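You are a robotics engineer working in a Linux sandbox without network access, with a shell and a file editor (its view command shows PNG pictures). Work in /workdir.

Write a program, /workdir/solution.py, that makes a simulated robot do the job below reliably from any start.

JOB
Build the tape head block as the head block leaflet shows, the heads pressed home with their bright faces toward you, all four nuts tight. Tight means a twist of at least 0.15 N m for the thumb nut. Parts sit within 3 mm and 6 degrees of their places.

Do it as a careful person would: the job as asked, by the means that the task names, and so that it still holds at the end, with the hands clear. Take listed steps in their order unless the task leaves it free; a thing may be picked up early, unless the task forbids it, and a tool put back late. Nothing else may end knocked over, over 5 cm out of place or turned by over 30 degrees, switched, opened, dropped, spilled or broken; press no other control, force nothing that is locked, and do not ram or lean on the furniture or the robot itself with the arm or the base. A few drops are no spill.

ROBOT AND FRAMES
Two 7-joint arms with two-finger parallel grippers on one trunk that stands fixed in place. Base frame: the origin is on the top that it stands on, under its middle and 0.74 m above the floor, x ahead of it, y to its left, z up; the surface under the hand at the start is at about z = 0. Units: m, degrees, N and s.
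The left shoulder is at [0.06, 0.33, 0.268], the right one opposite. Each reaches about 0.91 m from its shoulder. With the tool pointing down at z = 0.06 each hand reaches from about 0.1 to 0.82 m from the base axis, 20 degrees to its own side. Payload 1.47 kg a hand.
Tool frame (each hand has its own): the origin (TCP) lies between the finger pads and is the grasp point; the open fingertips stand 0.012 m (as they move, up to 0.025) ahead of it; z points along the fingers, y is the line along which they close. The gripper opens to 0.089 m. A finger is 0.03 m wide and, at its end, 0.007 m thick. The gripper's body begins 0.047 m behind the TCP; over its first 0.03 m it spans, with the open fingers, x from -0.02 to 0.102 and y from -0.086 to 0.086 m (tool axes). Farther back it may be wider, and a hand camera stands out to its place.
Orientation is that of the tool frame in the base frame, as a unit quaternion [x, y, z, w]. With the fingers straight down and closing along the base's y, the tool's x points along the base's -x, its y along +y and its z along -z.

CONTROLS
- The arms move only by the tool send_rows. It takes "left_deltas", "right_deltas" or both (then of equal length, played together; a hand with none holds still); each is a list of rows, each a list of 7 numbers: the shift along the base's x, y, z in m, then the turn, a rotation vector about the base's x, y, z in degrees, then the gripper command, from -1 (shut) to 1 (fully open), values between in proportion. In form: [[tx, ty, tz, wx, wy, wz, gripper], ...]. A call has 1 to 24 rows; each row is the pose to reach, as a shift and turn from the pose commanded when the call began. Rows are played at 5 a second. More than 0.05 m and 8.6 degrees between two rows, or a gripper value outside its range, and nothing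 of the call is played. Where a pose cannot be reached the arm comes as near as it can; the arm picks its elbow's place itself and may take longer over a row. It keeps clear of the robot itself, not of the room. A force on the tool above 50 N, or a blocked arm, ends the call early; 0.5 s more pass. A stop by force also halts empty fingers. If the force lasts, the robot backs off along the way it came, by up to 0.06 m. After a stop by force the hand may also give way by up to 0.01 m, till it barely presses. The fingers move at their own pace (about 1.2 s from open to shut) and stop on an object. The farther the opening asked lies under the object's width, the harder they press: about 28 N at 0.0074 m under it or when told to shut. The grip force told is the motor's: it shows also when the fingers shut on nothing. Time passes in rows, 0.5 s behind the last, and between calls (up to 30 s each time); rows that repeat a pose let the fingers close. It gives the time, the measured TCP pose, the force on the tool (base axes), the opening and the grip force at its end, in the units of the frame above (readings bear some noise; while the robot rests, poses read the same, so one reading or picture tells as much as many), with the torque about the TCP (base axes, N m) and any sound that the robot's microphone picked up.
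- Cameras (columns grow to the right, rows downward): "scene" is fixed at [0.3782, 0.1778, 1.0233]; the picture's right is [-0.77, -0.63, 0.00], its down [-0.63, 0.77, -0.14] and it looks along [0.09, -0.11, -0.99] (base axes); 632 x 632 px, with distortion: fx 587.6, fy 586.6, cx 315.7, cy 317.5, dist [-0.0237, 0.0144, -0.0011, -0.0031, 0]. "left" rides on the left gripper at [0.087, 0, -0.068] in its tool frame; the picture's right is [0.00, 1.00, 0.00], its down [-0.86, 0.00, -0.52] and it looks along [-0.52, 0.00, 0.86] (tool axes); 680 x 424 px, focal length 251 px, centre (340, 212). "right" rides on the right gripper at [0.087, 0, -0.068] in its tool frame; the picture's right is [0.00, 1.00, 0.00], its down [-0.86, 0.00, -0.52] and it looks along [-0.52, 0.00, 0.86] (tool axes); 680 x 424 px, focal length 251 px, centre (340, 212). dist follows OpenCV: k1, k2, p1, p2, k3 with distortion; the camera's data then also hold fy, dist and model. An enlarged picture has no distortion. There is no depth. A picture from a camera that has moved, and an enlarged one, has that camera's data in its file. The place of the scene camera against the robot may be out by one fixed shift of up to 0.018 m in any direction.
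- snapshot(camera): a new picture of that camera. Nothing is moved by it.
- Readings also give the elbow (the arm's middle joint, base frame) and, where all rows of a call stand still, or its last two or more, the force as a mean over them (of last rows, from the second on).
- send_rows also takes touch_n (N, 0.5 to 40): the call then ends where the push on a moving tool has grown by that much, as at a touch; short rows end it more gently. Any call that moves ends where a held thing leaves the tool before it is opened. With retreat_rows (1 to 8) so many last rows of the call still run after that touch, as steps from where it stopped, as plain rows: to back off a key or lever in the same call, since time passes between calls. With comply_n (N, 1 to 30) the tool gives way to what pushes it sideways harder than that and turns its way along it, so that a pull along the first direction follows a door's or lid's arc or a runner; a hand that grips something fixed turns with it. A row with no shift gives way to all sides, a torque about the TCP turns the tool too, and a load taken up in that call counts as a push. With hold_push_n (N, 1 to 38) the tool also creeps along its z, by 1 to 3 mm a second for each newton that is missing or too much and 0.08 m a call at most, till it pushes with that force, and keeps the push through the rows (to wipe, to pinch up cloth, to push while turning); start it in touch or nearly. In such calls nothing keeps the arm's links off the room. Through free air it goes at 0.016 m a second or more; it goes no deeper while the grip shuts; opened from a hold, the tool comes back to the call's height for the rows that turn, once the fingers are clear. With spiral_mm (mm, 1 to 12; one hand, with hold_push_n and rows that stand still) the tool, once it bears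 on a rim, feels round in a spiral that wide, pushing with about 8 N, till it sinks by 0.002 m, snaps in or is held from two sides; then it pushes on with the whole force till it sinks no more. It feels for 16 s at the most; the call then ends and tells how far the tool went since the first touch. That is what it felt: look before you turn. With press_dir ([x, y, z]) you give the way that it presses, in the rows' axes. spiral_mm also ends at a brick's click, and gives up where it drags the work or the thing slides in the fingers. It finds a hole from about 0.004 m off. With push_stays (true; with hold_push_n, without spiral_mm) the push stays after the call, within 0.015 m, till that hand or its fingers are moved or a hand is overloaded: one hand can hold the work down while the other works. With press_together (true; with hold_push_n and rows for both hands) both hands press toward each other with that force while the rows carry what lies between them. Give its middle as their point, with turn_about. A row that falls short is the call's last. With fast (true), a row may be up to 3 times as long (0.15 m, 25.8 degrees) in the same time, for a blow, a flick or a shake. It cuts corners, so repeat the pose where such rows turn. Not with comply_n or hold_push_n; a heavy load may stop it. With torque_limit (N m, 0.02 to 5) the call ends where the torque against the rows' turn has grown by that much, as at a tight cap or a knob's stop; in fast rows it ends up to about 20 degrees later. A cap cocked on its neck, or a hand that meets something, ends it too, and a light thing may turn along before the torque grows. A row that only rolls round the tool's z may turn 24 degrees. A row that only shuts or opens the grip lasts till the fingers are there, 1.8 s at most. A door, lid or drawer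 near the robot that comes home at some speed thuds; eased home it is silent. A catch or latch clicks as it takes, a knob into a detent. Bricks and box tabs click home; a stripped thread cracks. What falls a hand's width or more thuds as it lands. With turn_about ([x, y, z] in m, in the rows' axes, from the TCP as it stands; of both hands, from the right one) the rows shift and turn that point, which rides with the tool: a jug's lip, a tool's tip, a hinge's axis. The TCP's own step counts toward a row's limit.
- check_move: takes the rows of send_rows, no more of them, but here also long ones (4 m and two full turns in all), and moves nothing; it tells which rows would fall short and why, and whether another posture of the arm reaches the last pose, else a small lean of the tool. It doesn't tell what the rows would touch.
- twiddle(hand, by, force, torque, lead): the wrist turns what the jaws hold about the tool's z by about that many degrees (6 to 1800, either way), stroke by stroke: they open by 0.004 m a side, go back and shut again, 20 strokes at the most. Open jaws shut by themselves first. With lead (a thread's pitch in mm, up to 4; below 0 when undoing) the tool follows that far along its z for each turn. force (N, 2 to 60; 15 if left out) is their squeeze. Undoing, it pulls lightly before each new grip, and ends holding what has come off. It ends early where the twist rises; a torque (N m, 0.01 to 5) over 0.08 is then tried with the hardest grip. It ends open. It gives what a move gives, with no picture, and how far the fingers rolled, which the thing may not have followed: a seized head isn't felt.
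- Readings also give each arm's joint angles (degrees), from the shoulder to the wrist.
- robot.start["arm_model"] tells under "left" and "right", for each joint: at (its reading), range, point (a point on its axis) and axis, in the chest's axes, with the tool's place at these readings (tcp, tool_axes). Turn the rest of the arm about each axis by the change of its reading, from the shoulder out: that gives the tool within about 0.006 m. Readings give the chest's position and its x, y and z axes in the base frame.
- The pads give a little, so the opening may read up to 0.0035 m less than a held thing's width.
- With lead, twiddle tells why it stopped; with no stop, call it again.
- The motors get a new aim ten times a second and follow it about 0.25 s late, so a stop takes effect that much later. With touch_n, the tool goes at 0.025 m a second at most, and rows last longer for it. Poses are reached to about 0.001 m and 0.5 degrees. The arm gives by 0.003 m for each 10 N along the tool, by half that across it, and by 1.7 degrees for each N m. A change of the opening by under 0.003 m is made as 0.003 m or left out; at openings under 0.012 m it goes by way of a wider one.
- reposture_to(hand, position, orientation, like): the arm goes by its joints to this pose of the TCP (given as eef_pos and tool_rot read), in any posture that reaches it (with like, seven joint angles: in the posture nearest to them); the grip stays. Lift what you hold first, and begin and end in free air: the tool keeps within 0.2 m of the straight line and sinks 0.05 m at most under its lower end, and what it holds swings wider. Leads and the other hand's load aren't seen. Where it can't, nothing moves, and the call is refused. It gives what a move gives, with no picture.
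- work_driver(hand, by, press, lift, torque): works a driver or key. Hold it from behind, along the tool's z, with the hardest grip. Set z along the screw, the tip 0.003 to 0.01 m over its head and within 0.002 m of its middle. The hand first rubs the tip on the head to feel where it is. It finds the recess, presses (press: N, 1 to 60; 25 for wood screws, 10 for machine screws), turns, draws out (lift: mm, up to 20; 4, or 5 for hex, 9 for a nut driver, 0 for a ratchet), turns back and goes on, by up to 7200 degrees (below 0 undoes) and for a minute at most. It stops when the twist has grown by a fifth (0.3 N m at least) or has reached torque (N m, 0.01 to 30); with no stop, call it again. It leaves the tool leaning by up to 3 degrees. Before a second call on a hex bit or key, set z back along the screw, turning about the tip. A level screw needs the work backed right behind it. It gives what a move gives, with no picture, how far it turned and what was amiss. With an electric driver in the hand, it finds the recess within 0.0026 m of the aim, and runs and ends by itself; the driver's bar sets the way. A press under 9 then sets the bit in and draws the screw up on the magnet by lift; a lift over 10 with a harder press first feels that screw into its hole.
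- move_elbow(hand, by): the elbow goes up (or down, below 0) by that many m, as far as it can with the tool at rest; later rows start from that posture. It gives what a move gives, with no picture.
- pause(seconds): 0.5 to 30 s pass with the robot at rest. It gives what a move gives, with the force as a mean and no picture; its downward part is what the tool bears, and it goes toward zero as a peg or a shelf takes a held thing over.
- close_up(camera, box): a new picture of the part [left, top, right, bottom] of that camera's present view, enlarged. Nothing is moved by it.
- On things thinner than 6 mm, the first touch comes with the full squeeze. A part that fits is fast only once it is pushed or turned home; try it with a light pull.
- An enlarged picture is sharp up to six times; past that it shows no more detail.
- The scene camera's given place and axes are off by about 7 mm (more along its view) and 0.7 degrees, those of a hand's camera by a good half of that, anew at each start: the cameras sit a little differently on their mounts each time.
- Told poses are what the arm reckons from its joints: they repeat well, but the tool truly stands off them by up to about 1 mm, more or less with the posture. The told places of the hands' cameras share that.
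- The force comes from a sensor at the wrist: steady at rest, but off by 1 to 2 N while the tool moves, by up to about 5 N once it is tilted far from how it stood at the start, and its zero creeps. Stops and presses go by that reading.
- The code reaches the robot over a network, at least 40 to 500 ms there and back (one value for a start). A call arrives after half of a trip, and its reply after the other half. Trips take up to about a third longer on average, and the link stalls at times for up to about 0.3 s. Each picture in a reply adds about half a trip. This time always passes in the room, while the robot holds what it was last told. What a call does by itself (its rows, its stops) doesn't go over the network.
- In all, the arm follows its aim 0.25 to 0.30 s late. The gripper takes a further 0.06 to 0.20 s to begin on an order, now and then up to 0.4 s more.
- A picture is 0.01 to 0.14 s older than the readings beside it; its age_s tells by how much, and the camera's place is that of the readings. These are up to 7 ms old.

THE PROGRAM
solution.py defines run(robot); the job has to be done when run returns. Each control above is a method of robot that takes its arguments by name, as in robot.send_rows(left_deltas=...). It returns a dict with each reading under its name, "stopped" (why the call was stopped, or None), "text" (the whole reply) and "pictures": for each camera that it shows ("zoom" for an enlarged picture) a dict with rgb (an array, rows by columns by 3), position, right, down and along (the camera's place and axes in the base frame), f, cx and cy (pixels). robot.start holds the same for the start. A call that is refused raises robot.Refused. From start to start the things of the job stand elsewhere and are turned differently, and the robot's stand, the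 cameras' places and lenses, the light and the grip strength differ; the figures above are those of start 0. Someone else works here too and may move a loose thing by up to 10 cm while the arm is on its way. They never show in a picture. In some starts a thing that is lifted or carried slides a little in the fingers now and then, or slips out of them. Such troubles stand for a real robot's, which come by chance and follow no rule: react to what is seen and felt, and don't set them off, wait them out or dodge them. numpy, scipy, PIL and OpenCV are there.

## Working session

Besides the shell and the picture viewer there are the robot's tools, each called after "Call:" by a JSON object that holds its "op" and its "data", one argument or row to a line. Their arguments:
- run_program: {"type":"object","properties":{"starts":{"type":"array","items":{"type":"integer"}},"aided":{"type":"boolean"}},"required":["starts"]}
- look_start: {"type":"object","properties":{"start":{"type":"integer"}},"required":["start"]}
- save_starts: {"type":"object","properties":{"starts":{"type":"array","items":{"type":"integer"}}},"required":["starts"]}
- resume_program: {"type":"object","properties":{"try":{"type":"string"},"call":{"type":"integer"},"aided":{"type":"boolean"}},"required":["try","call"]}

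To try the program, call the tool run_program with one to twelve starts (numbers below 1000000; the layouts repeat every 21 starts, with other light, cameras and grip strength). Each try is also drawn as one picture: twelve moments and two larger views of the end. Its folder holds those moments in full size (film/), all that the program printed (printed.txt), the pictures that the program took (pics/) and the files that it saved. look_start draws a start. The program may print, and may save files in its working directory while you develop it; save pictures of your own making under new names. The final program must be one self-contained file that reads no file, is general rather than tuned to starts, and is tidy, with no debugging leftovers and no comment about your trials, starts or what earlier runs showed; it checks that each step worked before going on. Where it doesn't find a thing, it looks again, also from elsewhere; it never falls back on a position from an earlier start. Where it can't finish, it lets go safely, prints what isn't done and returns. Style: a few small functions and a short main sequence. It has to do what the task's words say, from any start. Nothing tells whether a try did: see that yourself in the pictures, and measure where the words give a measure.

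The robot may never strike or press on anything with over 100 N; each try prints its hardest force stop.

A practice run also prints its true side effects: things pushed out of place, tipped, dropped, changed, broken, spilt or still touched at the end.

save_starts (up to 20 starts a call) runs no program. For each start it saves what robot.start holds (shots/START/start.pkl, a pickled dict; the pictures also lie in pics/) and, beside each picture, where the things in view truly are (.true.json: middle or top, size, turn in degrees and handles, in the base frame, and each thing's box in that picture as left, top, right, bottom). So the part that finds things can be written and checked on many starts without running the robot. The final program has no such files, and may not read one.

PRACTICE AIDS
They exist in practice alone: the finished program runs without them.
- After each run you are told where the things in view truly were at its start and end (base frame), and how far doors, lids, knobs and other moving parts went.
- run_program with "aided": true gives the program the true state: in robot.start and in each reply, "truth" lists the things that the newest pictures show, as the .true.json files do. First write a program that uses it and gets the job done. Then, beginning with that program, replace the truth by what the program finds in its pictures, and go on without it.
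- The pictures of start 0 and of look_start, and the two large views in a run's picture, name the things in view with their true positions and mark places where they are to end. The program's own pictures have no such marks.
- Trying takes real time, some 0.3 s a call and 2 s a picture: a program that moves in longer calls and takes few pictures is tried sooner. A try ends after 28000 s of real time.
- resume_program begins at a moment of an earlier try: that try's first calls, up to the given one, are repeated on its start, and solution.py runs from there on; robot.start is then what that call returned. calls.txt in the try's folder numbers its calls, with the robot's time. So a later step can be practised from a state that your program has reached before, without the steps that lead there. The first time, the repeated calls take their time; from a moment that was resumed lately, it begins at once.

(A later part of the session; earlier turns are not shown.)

```bash
cd /workdir/dev; ls -la . src; cat mk.sh; cat src/a_geom.py src/b_shapes.py
```

```text
.:
total 35172
drwxr-xr-x 3 agent agent     4096 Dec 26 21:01 .
drwxr-xr-x 7 agent agent     4096 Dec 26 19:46 ..
-rw-r--r-- 1 agent agent      971 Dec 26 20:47 cache.py
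-rw-r--r-- 1 agent agent     1847 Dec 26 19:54 cal0.py
-rw-r--r-- 1 agent agent     1645 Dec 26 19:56 cal1.py
-rw-r--r-- 1 agent agent     1751 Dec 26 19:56 cal2.py
-rw-r--r-- 1 agent agent    13867 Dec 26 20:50 calib.pkl
-rw-r--r-- 1 agent agent     1492 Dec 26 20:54 col106.pkl
-rw-r--r-- 1 agent agent      224 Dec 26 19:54 d008.npy
-rw-r--r-- 1 agent agent      807 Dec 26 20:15 dbg.py
-rw-r--r-- 1 agent agent     2461 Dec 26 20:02 dims.py
-rw-r--r-- 1 agent agent     3106 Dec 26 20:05 dims2.py
-rw-r--r-- 1 agent agent 34089384 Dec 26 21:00 feat.pkl
-rw-r--r-- 1 agent agent      440 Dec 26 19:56 fix008.pkl
-rw-r--r-- 1 agent agent      440 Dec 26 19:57 fix008b.pkl
-rw-r--r-- 1 agent agent      757 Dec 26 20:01 grip0.py
-rw-r--r-- 1 agent agent   902274 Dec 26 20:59 guessa.pkl
-rw-r--r-- 1 agent agent   837439 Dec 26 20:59 guessb.pkl
-rw-r--r-- 1 agent agent      419 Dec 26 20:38 k1.py
-rw-r--r-- 1 agent agent      643 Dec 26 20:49 k2.py
-rw-r--r-- 1 agent agent     1236 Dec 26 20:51 k3.py
-rw-r--r-- 1 agent agent     2061 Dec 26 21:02 k4.py
-rw-r--r-- 1 agent agent      601 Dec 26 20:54 k5.py
-rw-r--r-- 1 agent agent     1513 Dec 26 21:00 k6.py
-rw-r--r-- 1 agent agent     2108 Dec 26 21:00 k7.py
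-rw-r--r-- 1 agent agent     1273 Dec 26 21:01 k8.py
-rw-r--r-- 1 agent agent      816 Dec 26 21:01 k9.py
-rw-r--r-- 1 agent agent      752 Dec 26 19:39 kin0.py
-rw-r--r-- 1 agent agent      925 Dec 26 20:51 lab.py
-rw-r--r-- 1 agent agent      921 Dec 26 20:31 lay.py
-rwxr-xr-x 1 agent agent       53 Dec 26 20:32 mk.sh
-rw-r--r-- 1 agent agent      590 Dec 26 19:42 mont.py
-rw-r--r-- 1 agent agent      228 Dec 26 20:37 off.py
drwxr-xr-x 2 agent agent     4096 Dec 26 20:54 src
-rw-r--r-- 1 agent agent     3530 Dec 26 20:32 t0.py
-rw-r--r-- 1 agent agent     5041 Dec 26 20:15 t1.py
-rw-r--r-- 1 agent agent     1251 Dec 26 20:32 t2.py
-rw-r--r-- 1 agent agent     1733 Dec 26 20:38 t3.py
-rw-r--r-- 1 agent agent     6699 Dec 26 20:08 v1.py
-rw-r--r-- 1 agent agent     2576 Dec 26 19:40 x0.py
-rw-r--r-- 1 agent agent     5924 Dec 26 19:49 x1.py

src:
total 48
drwxr-xr-x 2 agent agent 4096 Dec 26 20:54 .
drwxr-xr-x 3 agent agent 4096 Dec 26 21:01 ..
-rw-r--r-- 1 agent agent 2361 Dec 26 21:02 a_geom.py
-rw-r--r-- 1 agent agent 5969 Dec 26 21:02 b_shapes.py
-rw-r--r-- 1 agent agent 9737 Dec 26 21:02 c_view.py
-rw-r--r-- 1 agent agent 6381 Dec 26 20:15 d_arm.py
-rw-r--r-- 1 agent agent 5834 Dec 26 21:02 e_scene.py
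#!/bin/sh
cd /workdir/dev; cat "$@" > ../solution.py
"""Builds the tape head block with two arms and their hand cameras.

Every part is found by fitting its edges to camera pictures. A part that lies badly or far
away is first stood upright on the bench; each one is then taken from above, measured in the
fingers, lined up with its place on the plate, put home by feel and checked by sight.
Poses are 4 x 4 matrices in metres; drawings of shapes are in millimetres.
"""
from dataclasses import dataclass, field
from functools import cache, cached_property
from itertools import product

import cv2
import numpy as np
from numpy.linalg import inv, norm
from scipy import ndimage, sparse
from scipy.spatial.distance import cdist
from scipy.spatial.transform import Rotation

MM = 1e-3
X, Y, Z = np.eye(3)


class Trouble(Exception):
    """A step did not work and may be tried again."""


# ---------------------------------------------------------------- geometry

def unit(v):
    return np.asarray(v, float) / norm(v, axis=-1, keepdims=True)


def shift(p):
    T = np.eye(4)
    T[:3, 3] = p
    return T


def pose(R, p=(0, 0, 0)):
    T = shift(p)
    T[:3, :3] = R[:3, :3]
    return T


def turn(axis, degrees):
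    return pose(Rotation.from_rotvec(unit(axis) * degrees, degrees=True).as_matrix())


def nudge(x):
    return pose(Rotation.from_rotvec(x[3:6]).as_matrix(), x[:3])


def frame(z, x):
    """The rotation with this z axis and with its x axis as near to x as can be."""
    y = unit(np.cross(z, x))
    return pose(np.column_stack([np.cross(y, unit(z)), y, unit(z)]))


def apply(T, points):
    """Points moved by one pose, or by each of a stack of poses."""
    points = np.asarray(points, float)
    return points @ np.swapaxes(T[..., :3, :3], -1, -2) + (T[:3, 3] if T.ndim == 2 else T[:, None, :3, 3])


def rotation_between(A, B):
    """The rotation vector, in base axes and degrees, that takes pose A to pose B."""
    return Rotation.from_matrix(B[..., :3, :3] @ np.swapaxes(A[..., :3, :3], -1, -2)).as_rotvec(degrees=True)


def angle(a, b):
    return np.degrees(np.arccos(np.clip((unit(a) * unit(b)).sum(-1), -1, 1)))


def distance(A, B):
    return norm(A[..., :3, 3] - B[..., :3, 3], axis=-1)


def pointing_down(yaw, tilt=0):
    """Tool orientation: the camera's side faces yaw, and the fingers lean that way by tilt."""
    return turn(Z, yaw) @ turn(Y, -tilt) @ frame(-Z, X)


# ---------------------------------------------------------------- shapes

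def circle(r, corners=40, x=0, y=0):
    a = np.arange(corners) * 2 * np.pi / corners
    return np.column_stack([x + r * np.cos(a), y + r * np.sin(a)])


def rectangle(width, depth, x=0, y=0):
    return np.array([(-1, -1), (1, -1), (1, 1), (-1, 1)]) * (width / 2, depth / 2) + (x, y)


def bowed(width, front, back, radius):
    """A rectangle whose front side is an arc."""
    a = np.linspace(-1, 1, 9) * np.arcsin(width / 2 / radius)
    arc = np.column_stack([radius * np.sin(a), front + radius * (1 - np.cos(a))])
    return np.vstack([arc, [(width / 2, back), (-width / 2, back)]])


class Shape:
    """Convex prisms and flat marks, kept as short pieces of edge for matching with pictures."""

    def __init__(self, step=2.0):
        self.step, self.edges, self.solids, self.corners = step, np.zeros((0, 14)), [], []

    def edge(self, a, b, left, right, sharp=True):
        """Adds rows of: middle, direction, the normals of both faces, sharpness, length."""
        count = max(1, int(norm(b - a) / self.step + 0.4))
        self.edges = np.vstack([self.edges] + [
            np.r_[(a + (b - a) * (i + 0.5) / count) * MM, unit(b - a), left, right, sharp, norm(b - a) / count]
            for i in range(count)])

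    def mark(self, outline, z, facing=Z):
        points = np.column_stack([outline, np.full(len(outline), z)])
        for a, b in zip(points, np.roll(points, -1, 0)):
            self.edge(a, b, facing, facing)
        return self

    def solid(self, outline, low, high):
        points = np.column_stack([outline, np.zeros(len(outline))])
        normals = unit(np.cross(np.roll(points, -1, 0) - points, Z))
        self.solids.append((np.vstack([normals, Z, -Z]), np.r_[(normals * points).sum(1), high, -low] * MM))
        self.corners.append(np.vstack([points + low * Z, points + high * Z]) * MM)
        return points, normals

    def prism(self, outline, low, high):
        points, normals = self.solid(outline, low, high)
        for a, b, n, before in zip(points, np.roll(points, -1, 0), normals, np.roll(normals, 1, 0)):
            self.edge(a + high * Z, b + high * Z, n, Z)
            self.edge(a + low * Z, b + low * Z, n, -Z)
            self.edge(a + low * Z, a + high * Z, n, before, sharp=n @ before < 0.9)
        return self

    def hides(self, points, eye):
        hidden = np.zeros(len(points), bool)
        for normals, offsets in self.solids:
            slope = (eye - points) @ normals.T + 1e-12
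            t = (offsets - 0.15 * MM - points @ normals.T) / slope
            hidden |= np.where(slope < 0, t, 0).max(1, initial=0) < np.where(slope > 0, t, 1).min(1)
        return hidden

    def seen_from(self, eye):
        """The visible edge pieces with their apparent lengths, shared out where pieces coincide."""
        ray = eye - self.edges[:, :3]
        left, right = (self.edges[:, 6:9] * ray).sum(1) > 0, (self.edges[:, 9:12] * ray).sum(1) > 0
        edges = self.edges[np.where(self.edges[:, 12] > 0, left | right, left ^ right)]
        edges = edges[~self.hides(edges[:, :3], eye)]
        spots, runs = np.cross(edges[:, :3], unit(eye)) / MM, np.cross(edges[:, 3:6], unit(eye))
        crowd = np.exp(-cdist(spots, spots, "sqeuclidean") / 3) * np.abs(runs @ runs.T) @ edges[:, 13] / 3.07
        slant = norm(runs, axis=1)
        edges[:, 13] *= slant / np.maximum(1, crowd / (slant + 1e-6))
        return edges

    @cache
    def seen_along(self, direction):
        return self.seen_from(0.3 * unit(direction))


def spool(radius, height, bore=3.3, waist=None, flange=0, hub=None):
    shape, top = Shape(), height / 2
    if waist:
        shape.prism(circle(radius), top - flange, top).prism(circle(radius), -top, flange - top)
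        shape.prism(circle(waist), flange - top, top - flange)
    else:
        shape.prism(circle(radius), -top, top)
    for side, ring in product((1, -1), [circle(bore, 16)] + ([circle(hub, 32)] if hub else [])):
        shape.mark(ring, side * top, side * Z)
    return shape


def nut_shape():
    shape = Shape().prism(circle(12.2), -3, 7).prism(circle(6.7, 24), -7, -3)
    return shape.mark(circle(2.8, 16), 7).mark(circle(2.8, 16), -7, -Z)


def head_shape():
    shape = Shape().prism(bowed(21.8, -10.3, 10.3, 15), -11, 11)
    return shape.prism(rectangle(14.6, 7.6, 0, 2.4), -19, -11).prism(bowed(16.3, -10.55, -6.5, 15), -7, 11.1)


def shield_shape():
    shape, (w, d, h), t = Shape(), (14, 13, 13.5), 1.7
    for outline, low in ((rectangle(2 * w, 2 * d), h - t), (rectangle(2 * w, t, 0, d - t / 2), -h),
                         (rectangle(t, 2 * d, w - t / 2), -h), (rectangle(t, 2 * d, t / 2 - w), -h)):
        shape.solid(outline, low, h)
    for s in (1, -1):
        for a, b, left, right in (
                ((w, -d, h), (w, d, h), X, Z), ((w, -d, -h), (w, d, -h), X, -Z),
                ((w, d, -h), (w, d, h), X, Y), ((w, -d, -h), (w, -d, h), X, -Y),
                ((0, d, h), (w, d, h), Y, Z), ((0, -d, h), (w, -d, h), -Y, Z), ((0, d, -h), (w, d, -h), Y, -Z),
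                ((w - t, -d, -h), (w - t, -d, h - t), -X, -Y), ((0, -d, h - t), (w - t, -d, h - t), -Z, -Y),
                ((w - t, -d, -h), (w - t, d - t, -h), -X, -Z), ((0, d - t, -h), (w - t, d - t, -h), -Y, -Z)):
            shape.edge(*(np.array(v) * (s, 1, 1) for v in (a, b, left, right)))
    return shape


def cover_shape():
    shape = Shape(3).prism(rectangle(199.4, 37.7), -4, 4).mark(rectangle(120.3, 6.4), 4.4)
    for x, side in product((84, -84), (1, -1)):
        shape.mark(circle(3.8, 12, x), 4 * side, side * Z)
    return shape


def plate_shape():
    """Seen from the front, x runs to the right and y to the back; z = 0 is the top face."""
    shape = Shape(3).mark(rectangle(268.7, 119.4), 0).mark(rectangle(69.5, 11.55, 0, -47.15), 0.5)
    for x in (-44, 0, 44):
        shape.mark(rectangle(25.15, 5, x, 5.85), 0.5)
    return shape


PLATE = plate_shape()
```

```bash
cd /workdir/dev; cat src/c_view.py src/d_arm.py
```

```text
# ---------------------------------------------------------------- pictures

BINS, BORDER, CHANCE = 8, 40, 0.4


def contrast(step, brightness):
    return np.tanh(step / (6 + 0.1 * brightness))


class View:
    """A picture with its camera's pose, and the means to compare shapes with it."""

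    def __init__(self, picture, told, camera, focus, blockers=()):
        self.told, self.camera, self.focus, self.blockers = told, camera, focus, list(blockers)
        self.f, self.centre = picture["f"], np.array([picture["cx"], picture["cy"]]) - 0.5
        self.image = cv2.GaussianBlur(picture["rgb"].astype(np.float32), (0, 0), 0.8)
        self.size = np.array(self.image.shape[1::-1])

    @property
    def eye(self):
        return self.camera[:3, 3]

    def project(self, points, camera=None):
        local = apply(inv(self.camera if camera is None else camera), points)
        return self.f * local[..., :2] / local[..., 2:] + self.centre

    def scale(self, point):
        """Pixels to a millimetre at that point."""
        return self.f * MM / ((point - self.eye) @ self.camera[:3, 2])

    def shows(self, pixels, margin=3):
        return ((pixels > margin) & (pixels < self.size - 1 - margin)).all(-1)

    def sample(self, pixels):
        pixels = pixels.astype(np.float32)
        return cv2.remap(self.image, pixels[..., 0], pixels[..., 1], cv2.INTER_LINEAR,
                         borderMode=cv2.BORDER_REPLICATE)

    def hues(self, shape, T):
        """Which share of the shape's body is red, green, blue and dark."""
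        corners = self.project(apply(T, shape.corners[0] * 0.8))
        mixes = np.random.default_rng(0).dirichlet(np.full(len(corners), 3 / len(corners)), 200)
        r, g, b = np.log(self.sample((mixes @ corners)[None])[0] + 5).T
        return np.mean([(r - g > 0.4) & (b - g > -0.15), (g - r > 0.12) & (g - b > 0.03),
                        (b - r > 0.3) & (g - r > 0.22), np.maximum(r, g) < 4.7], axis=1)

    def outline(self, shape, T):
        """The shape's visible edge pieces: points, pixels, picture normals, apparent lengths."""
        edges = shape.seen_from(apply(inv(T), self.eye))
        points = apply(T, edges[:, :3])
        pixels = self.project(points)
        along = self.project(points + 0.1 * MM * edges[:, 3:6] @ T[:3, :3].T) - pixels + 1e-9
        keep = self.shows(pixels)
        for blocker, place in self.blockers:
            keep &= ~blocker.hides(apply(inv(place), points), apply(inv(place), self.eye))
        return edges[keep, :3], pixels[keep], unit(along[keep])[:, ::-1] * (-1, 1), edges[keep, 13]

    def match(self, shape, T, reach):
        """For each visible edge piece: the best picture edge within reach (mm), its merit, its length."""
        points, pixels, normals, lengths = self.outline(shape, T)
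        if not len(points):
            return points, pixels, normals, lengths, lengths
        reach = max(1.3, reach * self.scale(T[:3, 3]))
        steps = np.arange(-int(reach) - 3, int(reach) + 4)
        lines = pixels[:, None] + steps[:, None] * normals[:, None]
        profile = sum(self.sample(lines + side * normals[:, None, ::-1] * (1, -1)) for side in (-2, 0, 2)) / 3
        slope = norm(profile[:, 2:] - profile[:, :-2], axis=2)
        peaks = (slope[:, 1:-1] >= slope[:, :-2]) & (slope[:, 1:-1] > slope[:, 2:])
        merit = peaks * contrast(slope[:, 1:-1], profile[:, 2:-2].mean(2)) * np.exp(-0.7 * (steps[2:-2] / reach) ** 2)
        rows, best = np.arange(len(points)), merit.argmax(1)
        a, b, c = (slope[rows, best + i] for i in range(3))
        offset = steps[best + 2] + np.clip(0.5 * (a - c) / np.minimum(a - 2 * b + c, -1e-6), -0.5, 0.5)
        return points, pixels + offset[:, None] * normals, normals, merit[rows, best], lengths

    @cached_property
    def edge_maps(self):
        """Coarse maps of edge evidence, one for each edge direction, and their cell size in pixels."""
        shrink = max(1.0, 0.5 * self.scale(self.focus))
        image = cv2.resize(self.image, None, fx=1 / shrink, fy=1 / shrink, interpolation=cv2.INTER_AREA)
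        gx, gy = (cv2.Sobel(image, cv2.CV_32F, dx, 1 - dx) / 4 for dx in (1, 0))
        tensor = ((gx + 1j * gy) ** 2).sum(2)
        step, heading = np.sqrt(np.abs(tensor)), np.angle(tensor) / 2
        strength = contrast(step, image.mean(2)) * (step > 0.8 * cv2.dilate(step, np.ones((3, 3))))
        maps = [cv2.dilate(strength * np.cos(heading - k * np.pi / BINS) ** 8, np.ones((3, 3))) for k in range(BINS)]
        maps = [cv2.resize(cv2.GaussianBlur(m, (0, 0), 0.8), None, fx=0.5, fy=0.5, interpolation=cv2.INTER_AREA)
                for m in maps]
        return np.pad(np.array(maps) - CHANCE, [(0, 0)] + [(BORDER, BORDER)] * 2), 2 * shrink

    def evidence(self, shape, poses, offsets):
        """A rough score, in mm of edge borne out, for each pose moved by each offset."""
        (maps, cell), middle = self.edge_maps, poses[0, :3, 3]
        eyes = np.einsum("nji,nj->ni", poses[:, :3, :3], self.eye - poses[:, :3, 3])
        seen = [shape.seen_along(tuple(d)) for d in np.rint(7 * unit(eyes)).tolist()]
        edges, rows = np.vstack(seen), np.repeat(np.arange(len(poses)), [len(s) for s in seen])
        points, tangents = np.einsum("nij,nkj->kni", poses[rows, :3, :3], edges[:, :6].reshape(-1, 2, 3))
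        pixels = self.project(points + poses[rows, :3, 3])
        along = self.project(points + poses[rows, :3, 3] + MM * tangents) - pixels
        bins = np.rint(np.arctan2(along[:, 0], -along[:, 1]) * BINS / np.pi).astype(int) % BINS
        u, v = np.rint((pixels + 0.5) / cell - 0.5 + BORDER).astype(int).T
        cells, columns = np.unique(np.ravel_multi_index((bins, v, u), maps.shape, mode="clip"), return_inverse=True)
        moves = np.rint((self.project(middle + offsets) - self.project(middle)) / cell) @ (1, maps.shape[2])
        moves, which = np.unique(moves.astype(int), return_inverse=True)
        table = sparse.csr_matrix((edges[:, 13].astype(np.float32), (rows, columns)), (len(poses), len(cells)))
        return (table @ maps.take(cells[:, None] + moves, mode="clip"))[:, which]


def lattice(reach, step, heights=(0,)):
    """Offsets on a grid given in mm."""
    line = np.arange(-int(reach / step), int(reach / step) + 1) * step
    return np.array(list(product(line, line, heights))) * MM


def search(shape, poses, views, offsets):
    """Each pose at its best offset, and its rough score there."""
    scores = sum(view.evidence(shape, poses, offsets) for view in views) / len(views)
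    poses = poses.copy()
    poses[:, :3, 3] += offsets[scores.argmax(1)]
    return poses, scores.max(1)


def agreement(shape, T, views):
    """How much of the shape's edge the views bear out closely: in mm above chance, and as a share."""
    merit, lengths = np.hstack([view.match(shape, T, 0.6)[3:] for view in views])
    return (merit - CHANCE) @ lengths / len(views), merit @ lengths / (lengths.sum() + 1)


def robust_step(errors, matches, spread, scale, drift=0):
    """A Gauss-Newton step that shrugs off stray edges; spread limits how far unknowns drift."""
    count, weights = len(spread), np.concatenate([m[3] * m[4] / 2 for m in matches])
    start = errors(np.zeros(count))
    J = np.column_stack([(errors(1e-5 * e) - start) / 1e-5 for e in np.eye(count)])
    x, stiffness = np.zeros(count), np.asarray(spread) ** -2.0
    for _ in range(5):
        w = weights / (1 + ((start + J @ x) / scale) ** 2) ** 2
        x = -np.linalg.solve(J.T @ (J * w[:, None]) + np.diag(stiffness), J.T @ (w * start) + stiffness * drift)
    return x


def edge_errors(views, matches, T, cameras):
    return np.concatenate([((view.project(apply(T, points), camera) - pixels) * normals).sum(1)
                           for view, camera, (points, pixels, normals, *_) in zip(views, cameras, matches)])


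def fit(shape, T, views, spread=(3, 3, 3, 5, 5, 5), reaches=(1.5, 1, 0.6, 0.4), axes=np.eye(4)):
    """The pose near T that suits the views; spread (mm, degrees) is taken along the given axes."""
    spread = np.r_[np.multiply(spread[:3], MM), np.radians(spread[3:])]
    drift = np.zeros(6)
    for reach in reaches:
        matches, pivot = [view.match(shape, T, reach) for view in views], pose(axes, T[:3, 3])
        rest = inv(pivot) @ T
        x = robust_step(lambda x: edge_errors(views, matches, pivot @ nudge(x) @ rest, [None] * len(views)),
                        matches, spread, max(1, 0.5 * reach * views[0].scale(T[:3, 3])), drift)
        T, drift = pivot @ nudge(x) @ rest, drift + x
    return T


def fit_plate(view, guess):
    """The plate's pose in one view, from a guess that may be out by a centimetre or two."""
    for reach in (24, 8, 3):
        ray = unit(guess[:3, 3] - view.eye) * MM
        poses = np.array([shift(depth * ray) @ guess @ turn(Z, yaw)
                          for depth, yaw in product(range(-16, 17, 2), np.arange(-3, 3.1, 0.6))])
        poses, scores = search(PLATE, poses, [view], lattice(reach, 1))
        guess = poses[scores.argmax()]
    return fit(PLATE, guess, [view], (5, 5, 5, 1, 1, 1), (1.5, 1.5, 1, 1, 0.5))


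def fit_mount(views, plate):
    """The camera's error on its mount and the plate's pose, from views of the plate."""
    error, matches = np.eye(4), [view.match(PLATE, fit_plate(view, plate), 0.6) for view in views]
    for scale in (30, 10, 4, 2, 1, 1):
        x = robust_step(lambda x: edge_errors(views, matches, plate @ nudge(x[6:]),
                                              [view.told @ error @ nudge(x) for view in views]),
                        matches, [0.01] * 3 + [0.01] * 3 + [0.02] * 3 + [0.001, 0.001, 0.05], scale)
        error, plate = error @ nudge(x), plate @ nudge(x[6:])
    return error, plate


# ---------------------------------------------------------------- arms

MOUNT = shift((0.087, 0, -0.068)) @ frame((-0.518, 0, 0.855), Y)
FOCAL, PICTURE, FULL_WIDTH = 251.4, np.array([680, 424]), 0.089


def fingertips(width):
    """How far the fingertips stand ahead of the tool's origin at this opening."""
    return 0.025 - 0.013 * (np.maximum(width - 0.010, 0) / 0.079) ** 2


def finger_shape(width):
    tip, shape = fingertips(width) / MM, Shape()
    for side in (1, -1):
        shape.solid(rectangle(32, 9, 0, side * (width / MM / 2 + 4)), tip - 60, tip + 1)
        shape.solid(rectangle(32, 16, 0, side * (width / MM / 2 + 8)), tip - 60, tip - 16)
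    return shape


class Arm:
    """One arm with its hand camera. Poses are kept in the frame that the cameras agree on."""

    def __init__(self, robot, name):
        self.robot, self.name = robot, name
        model = robot.start["arm_model"][name]
        chest = pose(np.array(robot.start["chest axes"]).T, robot.start["chest position"])
        self.axes, self.pivots = unit(np.array(model["axis"]) @ chest[:3, :3].T), apply(chest, model["point"])
        self.zero, self.limits = np.array(model["at"]), np.array(model["range"])
        self.home = chest @ shift(model["tcp"]) @ frame(model["tool_axes"][2], model["tool_axes"][0])
        self.opening, self.mount_error, self.offset, self.bias = FULL_WIDTH, np.eye(4), np.zeros(3), np.zeros(3)
        self.read(robot.start)
        self.aim = self.tool.copy()

    def read(self, reply):
        R = Rotation.from_quat(reply[self.name + "_tool_rot"]).as_matrix()
        self.tool = pose(R, np.add(reply[self.name + "_eef_pos"], self.bias))
        self.joints, self.width = np.array(reply[self.name + "_joint angles"]), reply[self.name + "_width"]
        self.force = np.array(reply[self.name + "_ft_force"])
        return reply

    def chain(self, joints):
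        """For rows of joint angles: the tool's poses, and a point and the axis of each joint."""
        T, pivots, axes = np.tile(np.eye(4), (len(joints), 1, 1)), [], []
        for pivot, axis, change in zip(self.pivots, self.axes, (joints - self.zero).T):
            pivots.append(T[:, :3, :3] @ pivot + T[:, :3, 3])
            axes.append(T[:, :3, :3] @ axis)
            step = np.tile(np.eye(4), (len(joints), 1, 1))
            step[:, :3, :3] = Rotation.from_rotvec(np.outer(change, axis), degrees=True).as_matrix()
            step[:, :3, 3] = pivot - step[:, :3, :3] @ pivot
            T = T @ step
        return T @ self.home, np.stack(pivots, 1), np.stack(axes, 1)

    def solve(self, goals):
        """Joint angles with the elbow up for each goal, and whether they reach it with room to spare."""
        out = goals[:, :3, 3] - 0.25 * goals[:, :3, 2] - self.pivots[0]
        joints = np.tile([0.0, 20, 0, 90, 0, 60, 0], (len(goals), 1))
        joints[:, 0] = self.axes[0, 2] * np.degrees(np.arctan2(out[:, 1], out[:, 0]))
        T, _, axes = self.chain(joints)
        roll = Rotation.from_rotvec(rotation_between(T, goals), degrees=True).as_quat()
        joints[:, 6] = np.degrees(2 * np.arctan((roll[:, :3] * axes[:, 6]).sum(1) / (roll[:, 3] + 1e-12)))
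        for _ in range(25):
            T, pivots, axes = self.chain(joints)
            error = np.hstack([goals[:, :3, 3] - T[:, :3, 3], 0.3 * np.radians(rotation_between(T, goals))])
            J = np.concatenate([np.cross(axes, T[:, None, :3, 3] - pivots), 0.3 * axes], 2)
            J[:, 2] = 0
            step = (J @ np.linalg.solve(J.transpose(0, 2, 1) @ J + 1e-4 * np.eye(6), error[..., None]))[..., 0]
            joints += np.degrees(step / np.maximum(1, np.abs(step).max(1, keepdims=True) / 0.3))
            joints[:, 6] = (joints[:, 6] + 180) % 360 - 180
        roomy = ((joints > self.limits[:, 0] + 15) & (joints < self.limits[:, 1] - 15)).all(1)
        return joints, roomy & (norm(error, axis=1) < 0.5 * MM) & (joints[:, 3] > 38)

    def play(self, path, **options):
        """Follows a list of poses; returns why it was stopped, or None."""
        for start in range(0, len(path), 20):
            poses = path[start:start + 20]
            rows = [[*(T - self.aim)[:3, 3], *rotation_between(self.aim, T), 2 * self.opening / FULL_WIDTH - 1]
                    for T in poses]
            reply = self.read(self.robot.send_rows(**{self.name + "_deltas": np.array(rows)}, **options))
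            self.reply = reply
            self.aim = self.tool.copy() if reply["stopped"] or options.keys() - {"touch_n"} else poses[-1].copy()
            if reply["stopped"]:
                return reply["stopped"]
        return None

    def move(self, goal, step=0.04, **options):
        """Goes straight to the goal."""
        way, spin = (goal - self.aim)[:3, 3], rotation_between(self.aim, goal)
        count = int(max(1, np.ceil(norm(way) / step), np.ceil(norm(spin) / 8)))
        return self.play([pose(nudge(np.r_[0, 0, 0, np.radians(spin) * t]) @ self.aim, self.aim[:3, 3] + way * t)
                          for t in np.arange(1, count + 1) / count], **options)

    def rise(self, height, **options):
        return self.move(shift(height * Z) @ self.aim, **options)

    def grip(self, opening):
        self.opening = float(np.clip(opening, 0, FULL_WIDTH))
        self.play([self.aim] * 2)

    def look(self, points, margin=0.0):
        """An enlarged view of the points; it also tells where the tool truly stands."""
        local = apply(inv(self.tool @ MOUNT @ self.mount_error), np.reshape(points, (-1, 3)))
        pixels = FOCAL * local[:, :2] / np.maximum(local[:, 2:], 0.02) + PICTURE / 2
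        span = np.ptp(pixels, axis=0) + 2 * margin * FOCAL / local[:, 2].mean()
        half = PICTURE / 2 * np.clip((span / PICTURE).max(), 1 / 6, 1)
        middle = np.clip((pixels.min(0) + pixels.max(0)) / 2, half, PICTURE - half)
        box = np.r_[middle - half, middle + half].round().astype(int).tolist()
        picture = self.robot.close_up(camera=self.name, box=box)["pictures"]["zoom"]
        told = shift(picture["position"] + self.offset) @ frame(picture["along"], picture["right"])
        tool = told @ inv(MOUNT)
        self.bias = self.bias + (tool - self.tool)[:3, 3]
        self.tool, self.aim = tool, tool.copy()
        view = View(picture, told, told @ self.mount_error, [(finger_shape(self.width), tool)])
        view.picture = picture
        return view
```

```bash
cd /workdir/dev; cat src/e_scene.py; cat lab.py k4.py dbg.py off.py
```

```text
# ---------------------------------------------------------------- parts and room

ASKEW = 8


def attitudes(ups, step):
    """Orientations with one of these directions of the part up, at every yaw."""
    return np.array([turn(Z, yaw) @ frame(up, (1, 1e-3, 1e-6)).T for up in ups for yaw in range(0, 360, step)])


def is_flat(T, degrees=3):
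    return np.abs(T[..., 2, :3]).max(-1) > np.cos(np.radians(degrees))


def tipped(*degrees):
    return attitudes([(0, np.sin(a), np.cos(a)) for a in np.radians(degrees)], 12)


SPOOL, KNOB = tipped(0, 20, 35, 50, 70, 90), tipped(0, 20, 35, 50, 70, 90, 110, 130, 155, 180)
BOX = attitudes([v for v in product(range(-2, 3), repeat=3) if 0 in v and 2 in np.abs(v)], 12)


@dataclass(eq=False)
class Kind:
    name: str
    shape: Shape
    size: tuple
    attitudes: np.ndarray
    looks_right: callable = lambda red, green, blue, dark: green + blue < 0.3

    @property
    def round(self):
        return self.attitudes is SPOOL or self.attitudes is KNOB

    def depth(self, T):
        """How far the part reaches below its origin in these poses."""
        return -(T[..., 2, :3] @ np.vstack(self.shape.corners).T).min(-1)

    def twist(self, A, B):
        """The angle between two poses, as far as it can be told on this part."""
        if not self.round:
            return norm(rotation_between(A, B), axis=-1)
        apart = angle(A[..., :3, 2], B[..., :3, 2])
        return np.minimum(apart, 180 - apart) if self.attitudes is SPOOL else apart


HEAD = head_shape()
ERASE = Kind("erase head", HEAD, (22, 20.8, 22), BOX, lambda red, green, blue, dark: red + green < 0.15)
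RECORD = Kind("record head", HEAD, (22, 20.8, 22), BOX, lambda red, green, blue, dark: red >= 0.15)
PLAY = Kind("play head", HEAD, (22, 20.8, 22), BOX, lambda red, green, blue, dark: green >= 0.15)
SHIELD = Kind("hum shield", shield_shape(), (28, 26, 27), BOX)
GUIDE = Kind("tape guide", spool(9, 31, waist=6.5, flange=12), (18, 18, 31), SPOOL)
COLLAR = Kind("nylon collar", spool(9, 11.8, 3.4), (18, 18, 12), SPOOL, lambda red, green, blue, dark: dark < 0.5)
IDLER = Kind("idler roller", spool(19, 16, waist=15.5, flange=4), (38, 38, 16), SPOOL,
             lambda red, green, blue, dark: blue > 0.3)
PINCH = Kind("pinch roller", spool(21, 15.8, hub=11), (42, 42, 16), SPOOL, lambda red, green, blue, dark: dark > 0.3)
NUT = Kind("thumb nut", nut_shape(), (24.5, 24.5, 14), KNOB)
SMALL = (ERASE, RECORD, PLAY, SHIELD, GUIDE, COLLAR, IDLER, PINCH, NUT)

# Blocks in the plate's frame: x, y, half length, half width, corner radius, top.
GROUND = [(0, 0, 2000, 2000, 0, -30), (0, 55, 388, 139, 0, -20), (0, 0, 135, 60, 0, 0), (-235, -60, 73, 17, 0, -8),
          *[(384 * s, 55, 4, 140, 0, -8) for s in (1, -1)], *[(43 * s, 120, 4, 30, 0, -8) for s in (1, -1)]]


def blocks(T, rows):
    """Upright blocks in the base frame: x, y, half length, half width, corner radius, top, yaw."""
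    rows = np.array(rows, float) * MM
    return np.column_stack([apply(T, rows[:, :3] * (1, 1, 0))[:, :2], rows[:, 2:5], rows[:, 5] + T[2, 3],
                            np.full(len(rows), np.arctan2(T[1, 0], T[0, 0]))])


def beside(block, points):
    x, y, length, width, radius, _, yaw = block
    local = (points[..., 0] - x + 1j * (points[..., 1] - y)) * np.exp(-1j * yaw)
    a, b = np.abs(local.real) - length, np.abs(local.imag) - width
    return np.hypot(np.maximum(a, 0), np.maximum(b, 0)) + np.minimum(np.maximum(a, b), 0) - radius


def ground(plate, point):
    return max(block[5] for block in blocks(plate, GROUND) if beside(block, point) < 0)


@dataclass(eq=False)
class Thing:
    kind: Kind
    pose: np.ndarray
    score: float = 0
    share: float = 0

    @property
    def at(self):
        return self.pose[:3, 3]


def blobs(view, plate, x, y, half):
    """Places in a patch of the bench (plate's frame) that differ from what lies along and across them."""
    steps = [np.arange(-h - 0.03, h + 0.03, 2 * MM) for h in half]
    grid = np.stack(np.meshgrid(x + steps[0], y + steps[1], -0.008), -1)[:, :, 0]
    points = apply(plate, grid.reshape(-1, 3))
    pixels = view.project(points).reshape(*grid.shape[:2], 2)
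    image = np.log(view.sample(pixels) + 15)
    odd = np.min([norm(image - ndimage.median_filter(image, size, mode="mirror"), axis=2)
                  for size in ((45, 1, 1), (1, 45, 1))], axis=0)
    odd = ndimage.gaussian_filter(np.tanh(odd / 0.4), 3)
    peaks = (odd == ndimage.maximum_filter(odd, 7)) & (odd > 0.3) & view.shows(pixels, 12)
    peaks &= (np.abs(grid[..., :2] - (x, y)) < np.add(half, 0.004)).all(-1)
    return points[peaks.ravel()]


def guesses(kinds, plate, spot, views, offsets, count):
    """The likeliest ways, all different, in which parts of these kinds may lie near a spot."""
    found = []
    for shape in dict.fromkeys(kind.shape for kind in kinds):
        alike = [kind for kind in kinds if kind.shape is shape]
        poses = alike[0].attitudes.copy()
        poses[:, :3, 3] = spot * (1, 1, 0) + np.outer(ground(plate, spot) + alike[0].depth(poses), Z)
        poses, scores = search(shape, poses, views, offsets)
        scores -= ASKEW * ~is_flat(poses)
        for _ in range(count):
            best = scores.argmax()
            hues = np.mean([view.hues(shape, poses[best]) for view in views], axis=0)
            found += [Thing(kind, poses[best], scores[best]) for kind in alike if kind.looks_right(*hues)]
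            scores[alike[0].twist(poses, poses[best]) < 25] = -np.inf
    return sorted(found, key=lambda thing: -thing.score)[:count]


def refined(thing, views):
    tilt = 0.05 if is_flat(thing.pose, 0.5) else 8
    T = fit(thing.kind.shape, thing.pose, views, (3, 3, 3, tilt, tilt, 8))
    score, share = agreement(thing.kind.shape, T, views)
    return Thing(thing.kind, T, score - ASKEW * ~is_flat(T), share)
from off import *
import os
FILES=[f for f in ('src/a_geom.py','src/b_shapes.py','src/c_view.py','src/d_arm.py','src/e_scene.py','src/f_plan.py','dbg.py') if os.path.exists('/workdir/dev/'+f)]
G=load(*FILES); globals().update({k:v for k,v in G.items() if not k.startswith('__')})
CAL=pickle.load(open('/workdir/dev/calib.pkl','rb'))
def data(s,tags=('survey',)):
    LOG,truth=pickle.load(open(glob.glob(f'/workdir/runs/*_start{s}/log.pkl')[0],'rb')); V=[]
    for l in LOG:
        if l['tag'] in tags:
            err,pl=CAL[s][l['arm']]
            p=l['picture']; told=shift(p['position']+(CAL[s]['left'][1]-pl)[:3,3])@frame(p['along'],p['right']); cam=told@err
            ray=cam[:3,:3]@np.r_[(np.array([340,212])-(p['cx'],p['cy']))/p['f'],1]
            v=View(p,told,cam,cam[:3,3]+ray*(0.01-cam[2,3])/ray[2],[(finger_shape(l['width']),told@inv(MOUNT))]); v.picture=p; V.append(v)
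    return V,CAL[s]['left'][1],truth
from lab import *
tr=[];fa=[]
for s in map(int,sys.argv[1:]):
    V,plate,truth=data(s); t0=time.time(); found=[]; n=0
    for v,(x,y) in zip(V,((0.17,-0.055),(0.38,-0.055),(0.59,-0.055),(0.8,-0.055))):
        p=apply(inv(plate),[x,y,0])
        for spot in blobs(v,plate,p[0],p[1],(0.105,0.18)):
            q=apply(inv(plate),spot)
            if abs(q[0])<0.135 and abs(q[1])<0.06 or abs(q[0])<0.1 and abs(q[1]-0.12)<0.03: continue
            n+=1
            g=[refined(t,[v]) for t in guesses(SMALL,plate,spot,[v],lattice(18,1.2),5)]
            if not g: continue
            t=max(g,key=lambda t:t.score); t.view=V.index(v); t.all=[(k.kind.name[:7],round(k.score)) for k in g]; found.append(t)
    keep=[]
    for t in sorted(found,key=lambda t:-t.score):
        if all(norm((t.at-k.at)[:2])>0.019 for k in keep): keep.append(t)
    used=set(); out=[]
    T={(t['name'],round(t['centre'][0],2),round(t['centre'][1],2)):t for t in truth if t['name'][:6] not in('head b','head c')}
    for t in T.values():
        k=min(keep,key=lambda k:norm(k.at[:2]-t['centre'][:2])); d=norm(k.at[:2]-t['centre'][:2])*1e3; used.add(id(k)) if d<12 else 0
        ok=d<9 and k.kind.name==t['name']
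        if not ok: out.append(f"  BAD {t['name']} {t['centre']} {t['tilt']} -> {k.kind.name} {d:.0f} {k.score:.0f} {k.share:.2f} {k.all}")
        else: tr.append((k.score,k.share))
    F=[k for k in keep if id(k) not in used]; fa+=[(k.score,k.share) for k in F]
    for kind in SMALL:
        low=min([k.score for k in keep if id(k) in used and k.kind is kind],default=0)
        out+=[f"  OUTRANK {k.kind.name} {(apply(inv(plate),k.at)[:2]*1e3).round()} {k.score:.0f} {k.share:.2f} over {low:.0f}" for k in F if k.kind is kind and k.score>low]
    print('==',s,n,'seeds',round(time.time()-t0),'s',*['\n'+o for o in out])
    if len(sys.argv)==2: tile([draw(v,[(k.kind.shape,k.pose) for k in keep if k.view==i]) for i,v in enumerate(V[:4])],2,0.9)
print('true',np.percentile(tr,[0,2,10,50],axis=0).T.round(2),'false',np.percentile(fa,[100,98,90,50],axis=0).T.round(2))

import pickle
np.set_printoptions(precision=4,suppress=True,linewidth=170)
def es(T): return f"{(T[:3,3]*1e3).round(1)} {Rotation.from_matrix(T[:3,:3]).as_euler('xyz',degrees=True).round(1)}"
def draw(v,items):
    im=np.ascontiguousarray(v.picture['rgb'][...,::-1])
    for shape,T in items:
        for u in v.outline(shape,T)[1]: cv2.circle(im,tuple(np.round(u*16).astype(int).tolist()),10,(0,255,0),-1,cv2.LINE_AA,4)
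    return im
def tile(ims,cols,sc=0.7,out='/tmp/a.png'):
    ims=[cv2.resize(i,None,fx=sc,fy=sc,interpolation=cv2.INTER_AREA) for i in ims]
    H=max(i.shape[0] for i in ims);W=max(i.shape[1] for i in ims); M=np.zeros(((len(ims)+cols-1)//cols*H,cols*W,3),np.uint8)
    for k,i in enumerate(ims): M[k//cols*H:k//cols*H+i.shape[0],k%cols*W:k%cols*W+i.shape[1]]=i
    cv2.imwrite(out,M)
import pickle,sys,glob,time
def load(*fs):
    g={}
    exec(''.join(open('/workdir/dev/'+f).read() for f in fs),g)
    return g
class Fake:
    def __init__(s,n): s.start=pickle.load(open(f'/workdir/shots/{n}/start.pkl','rb'))
```

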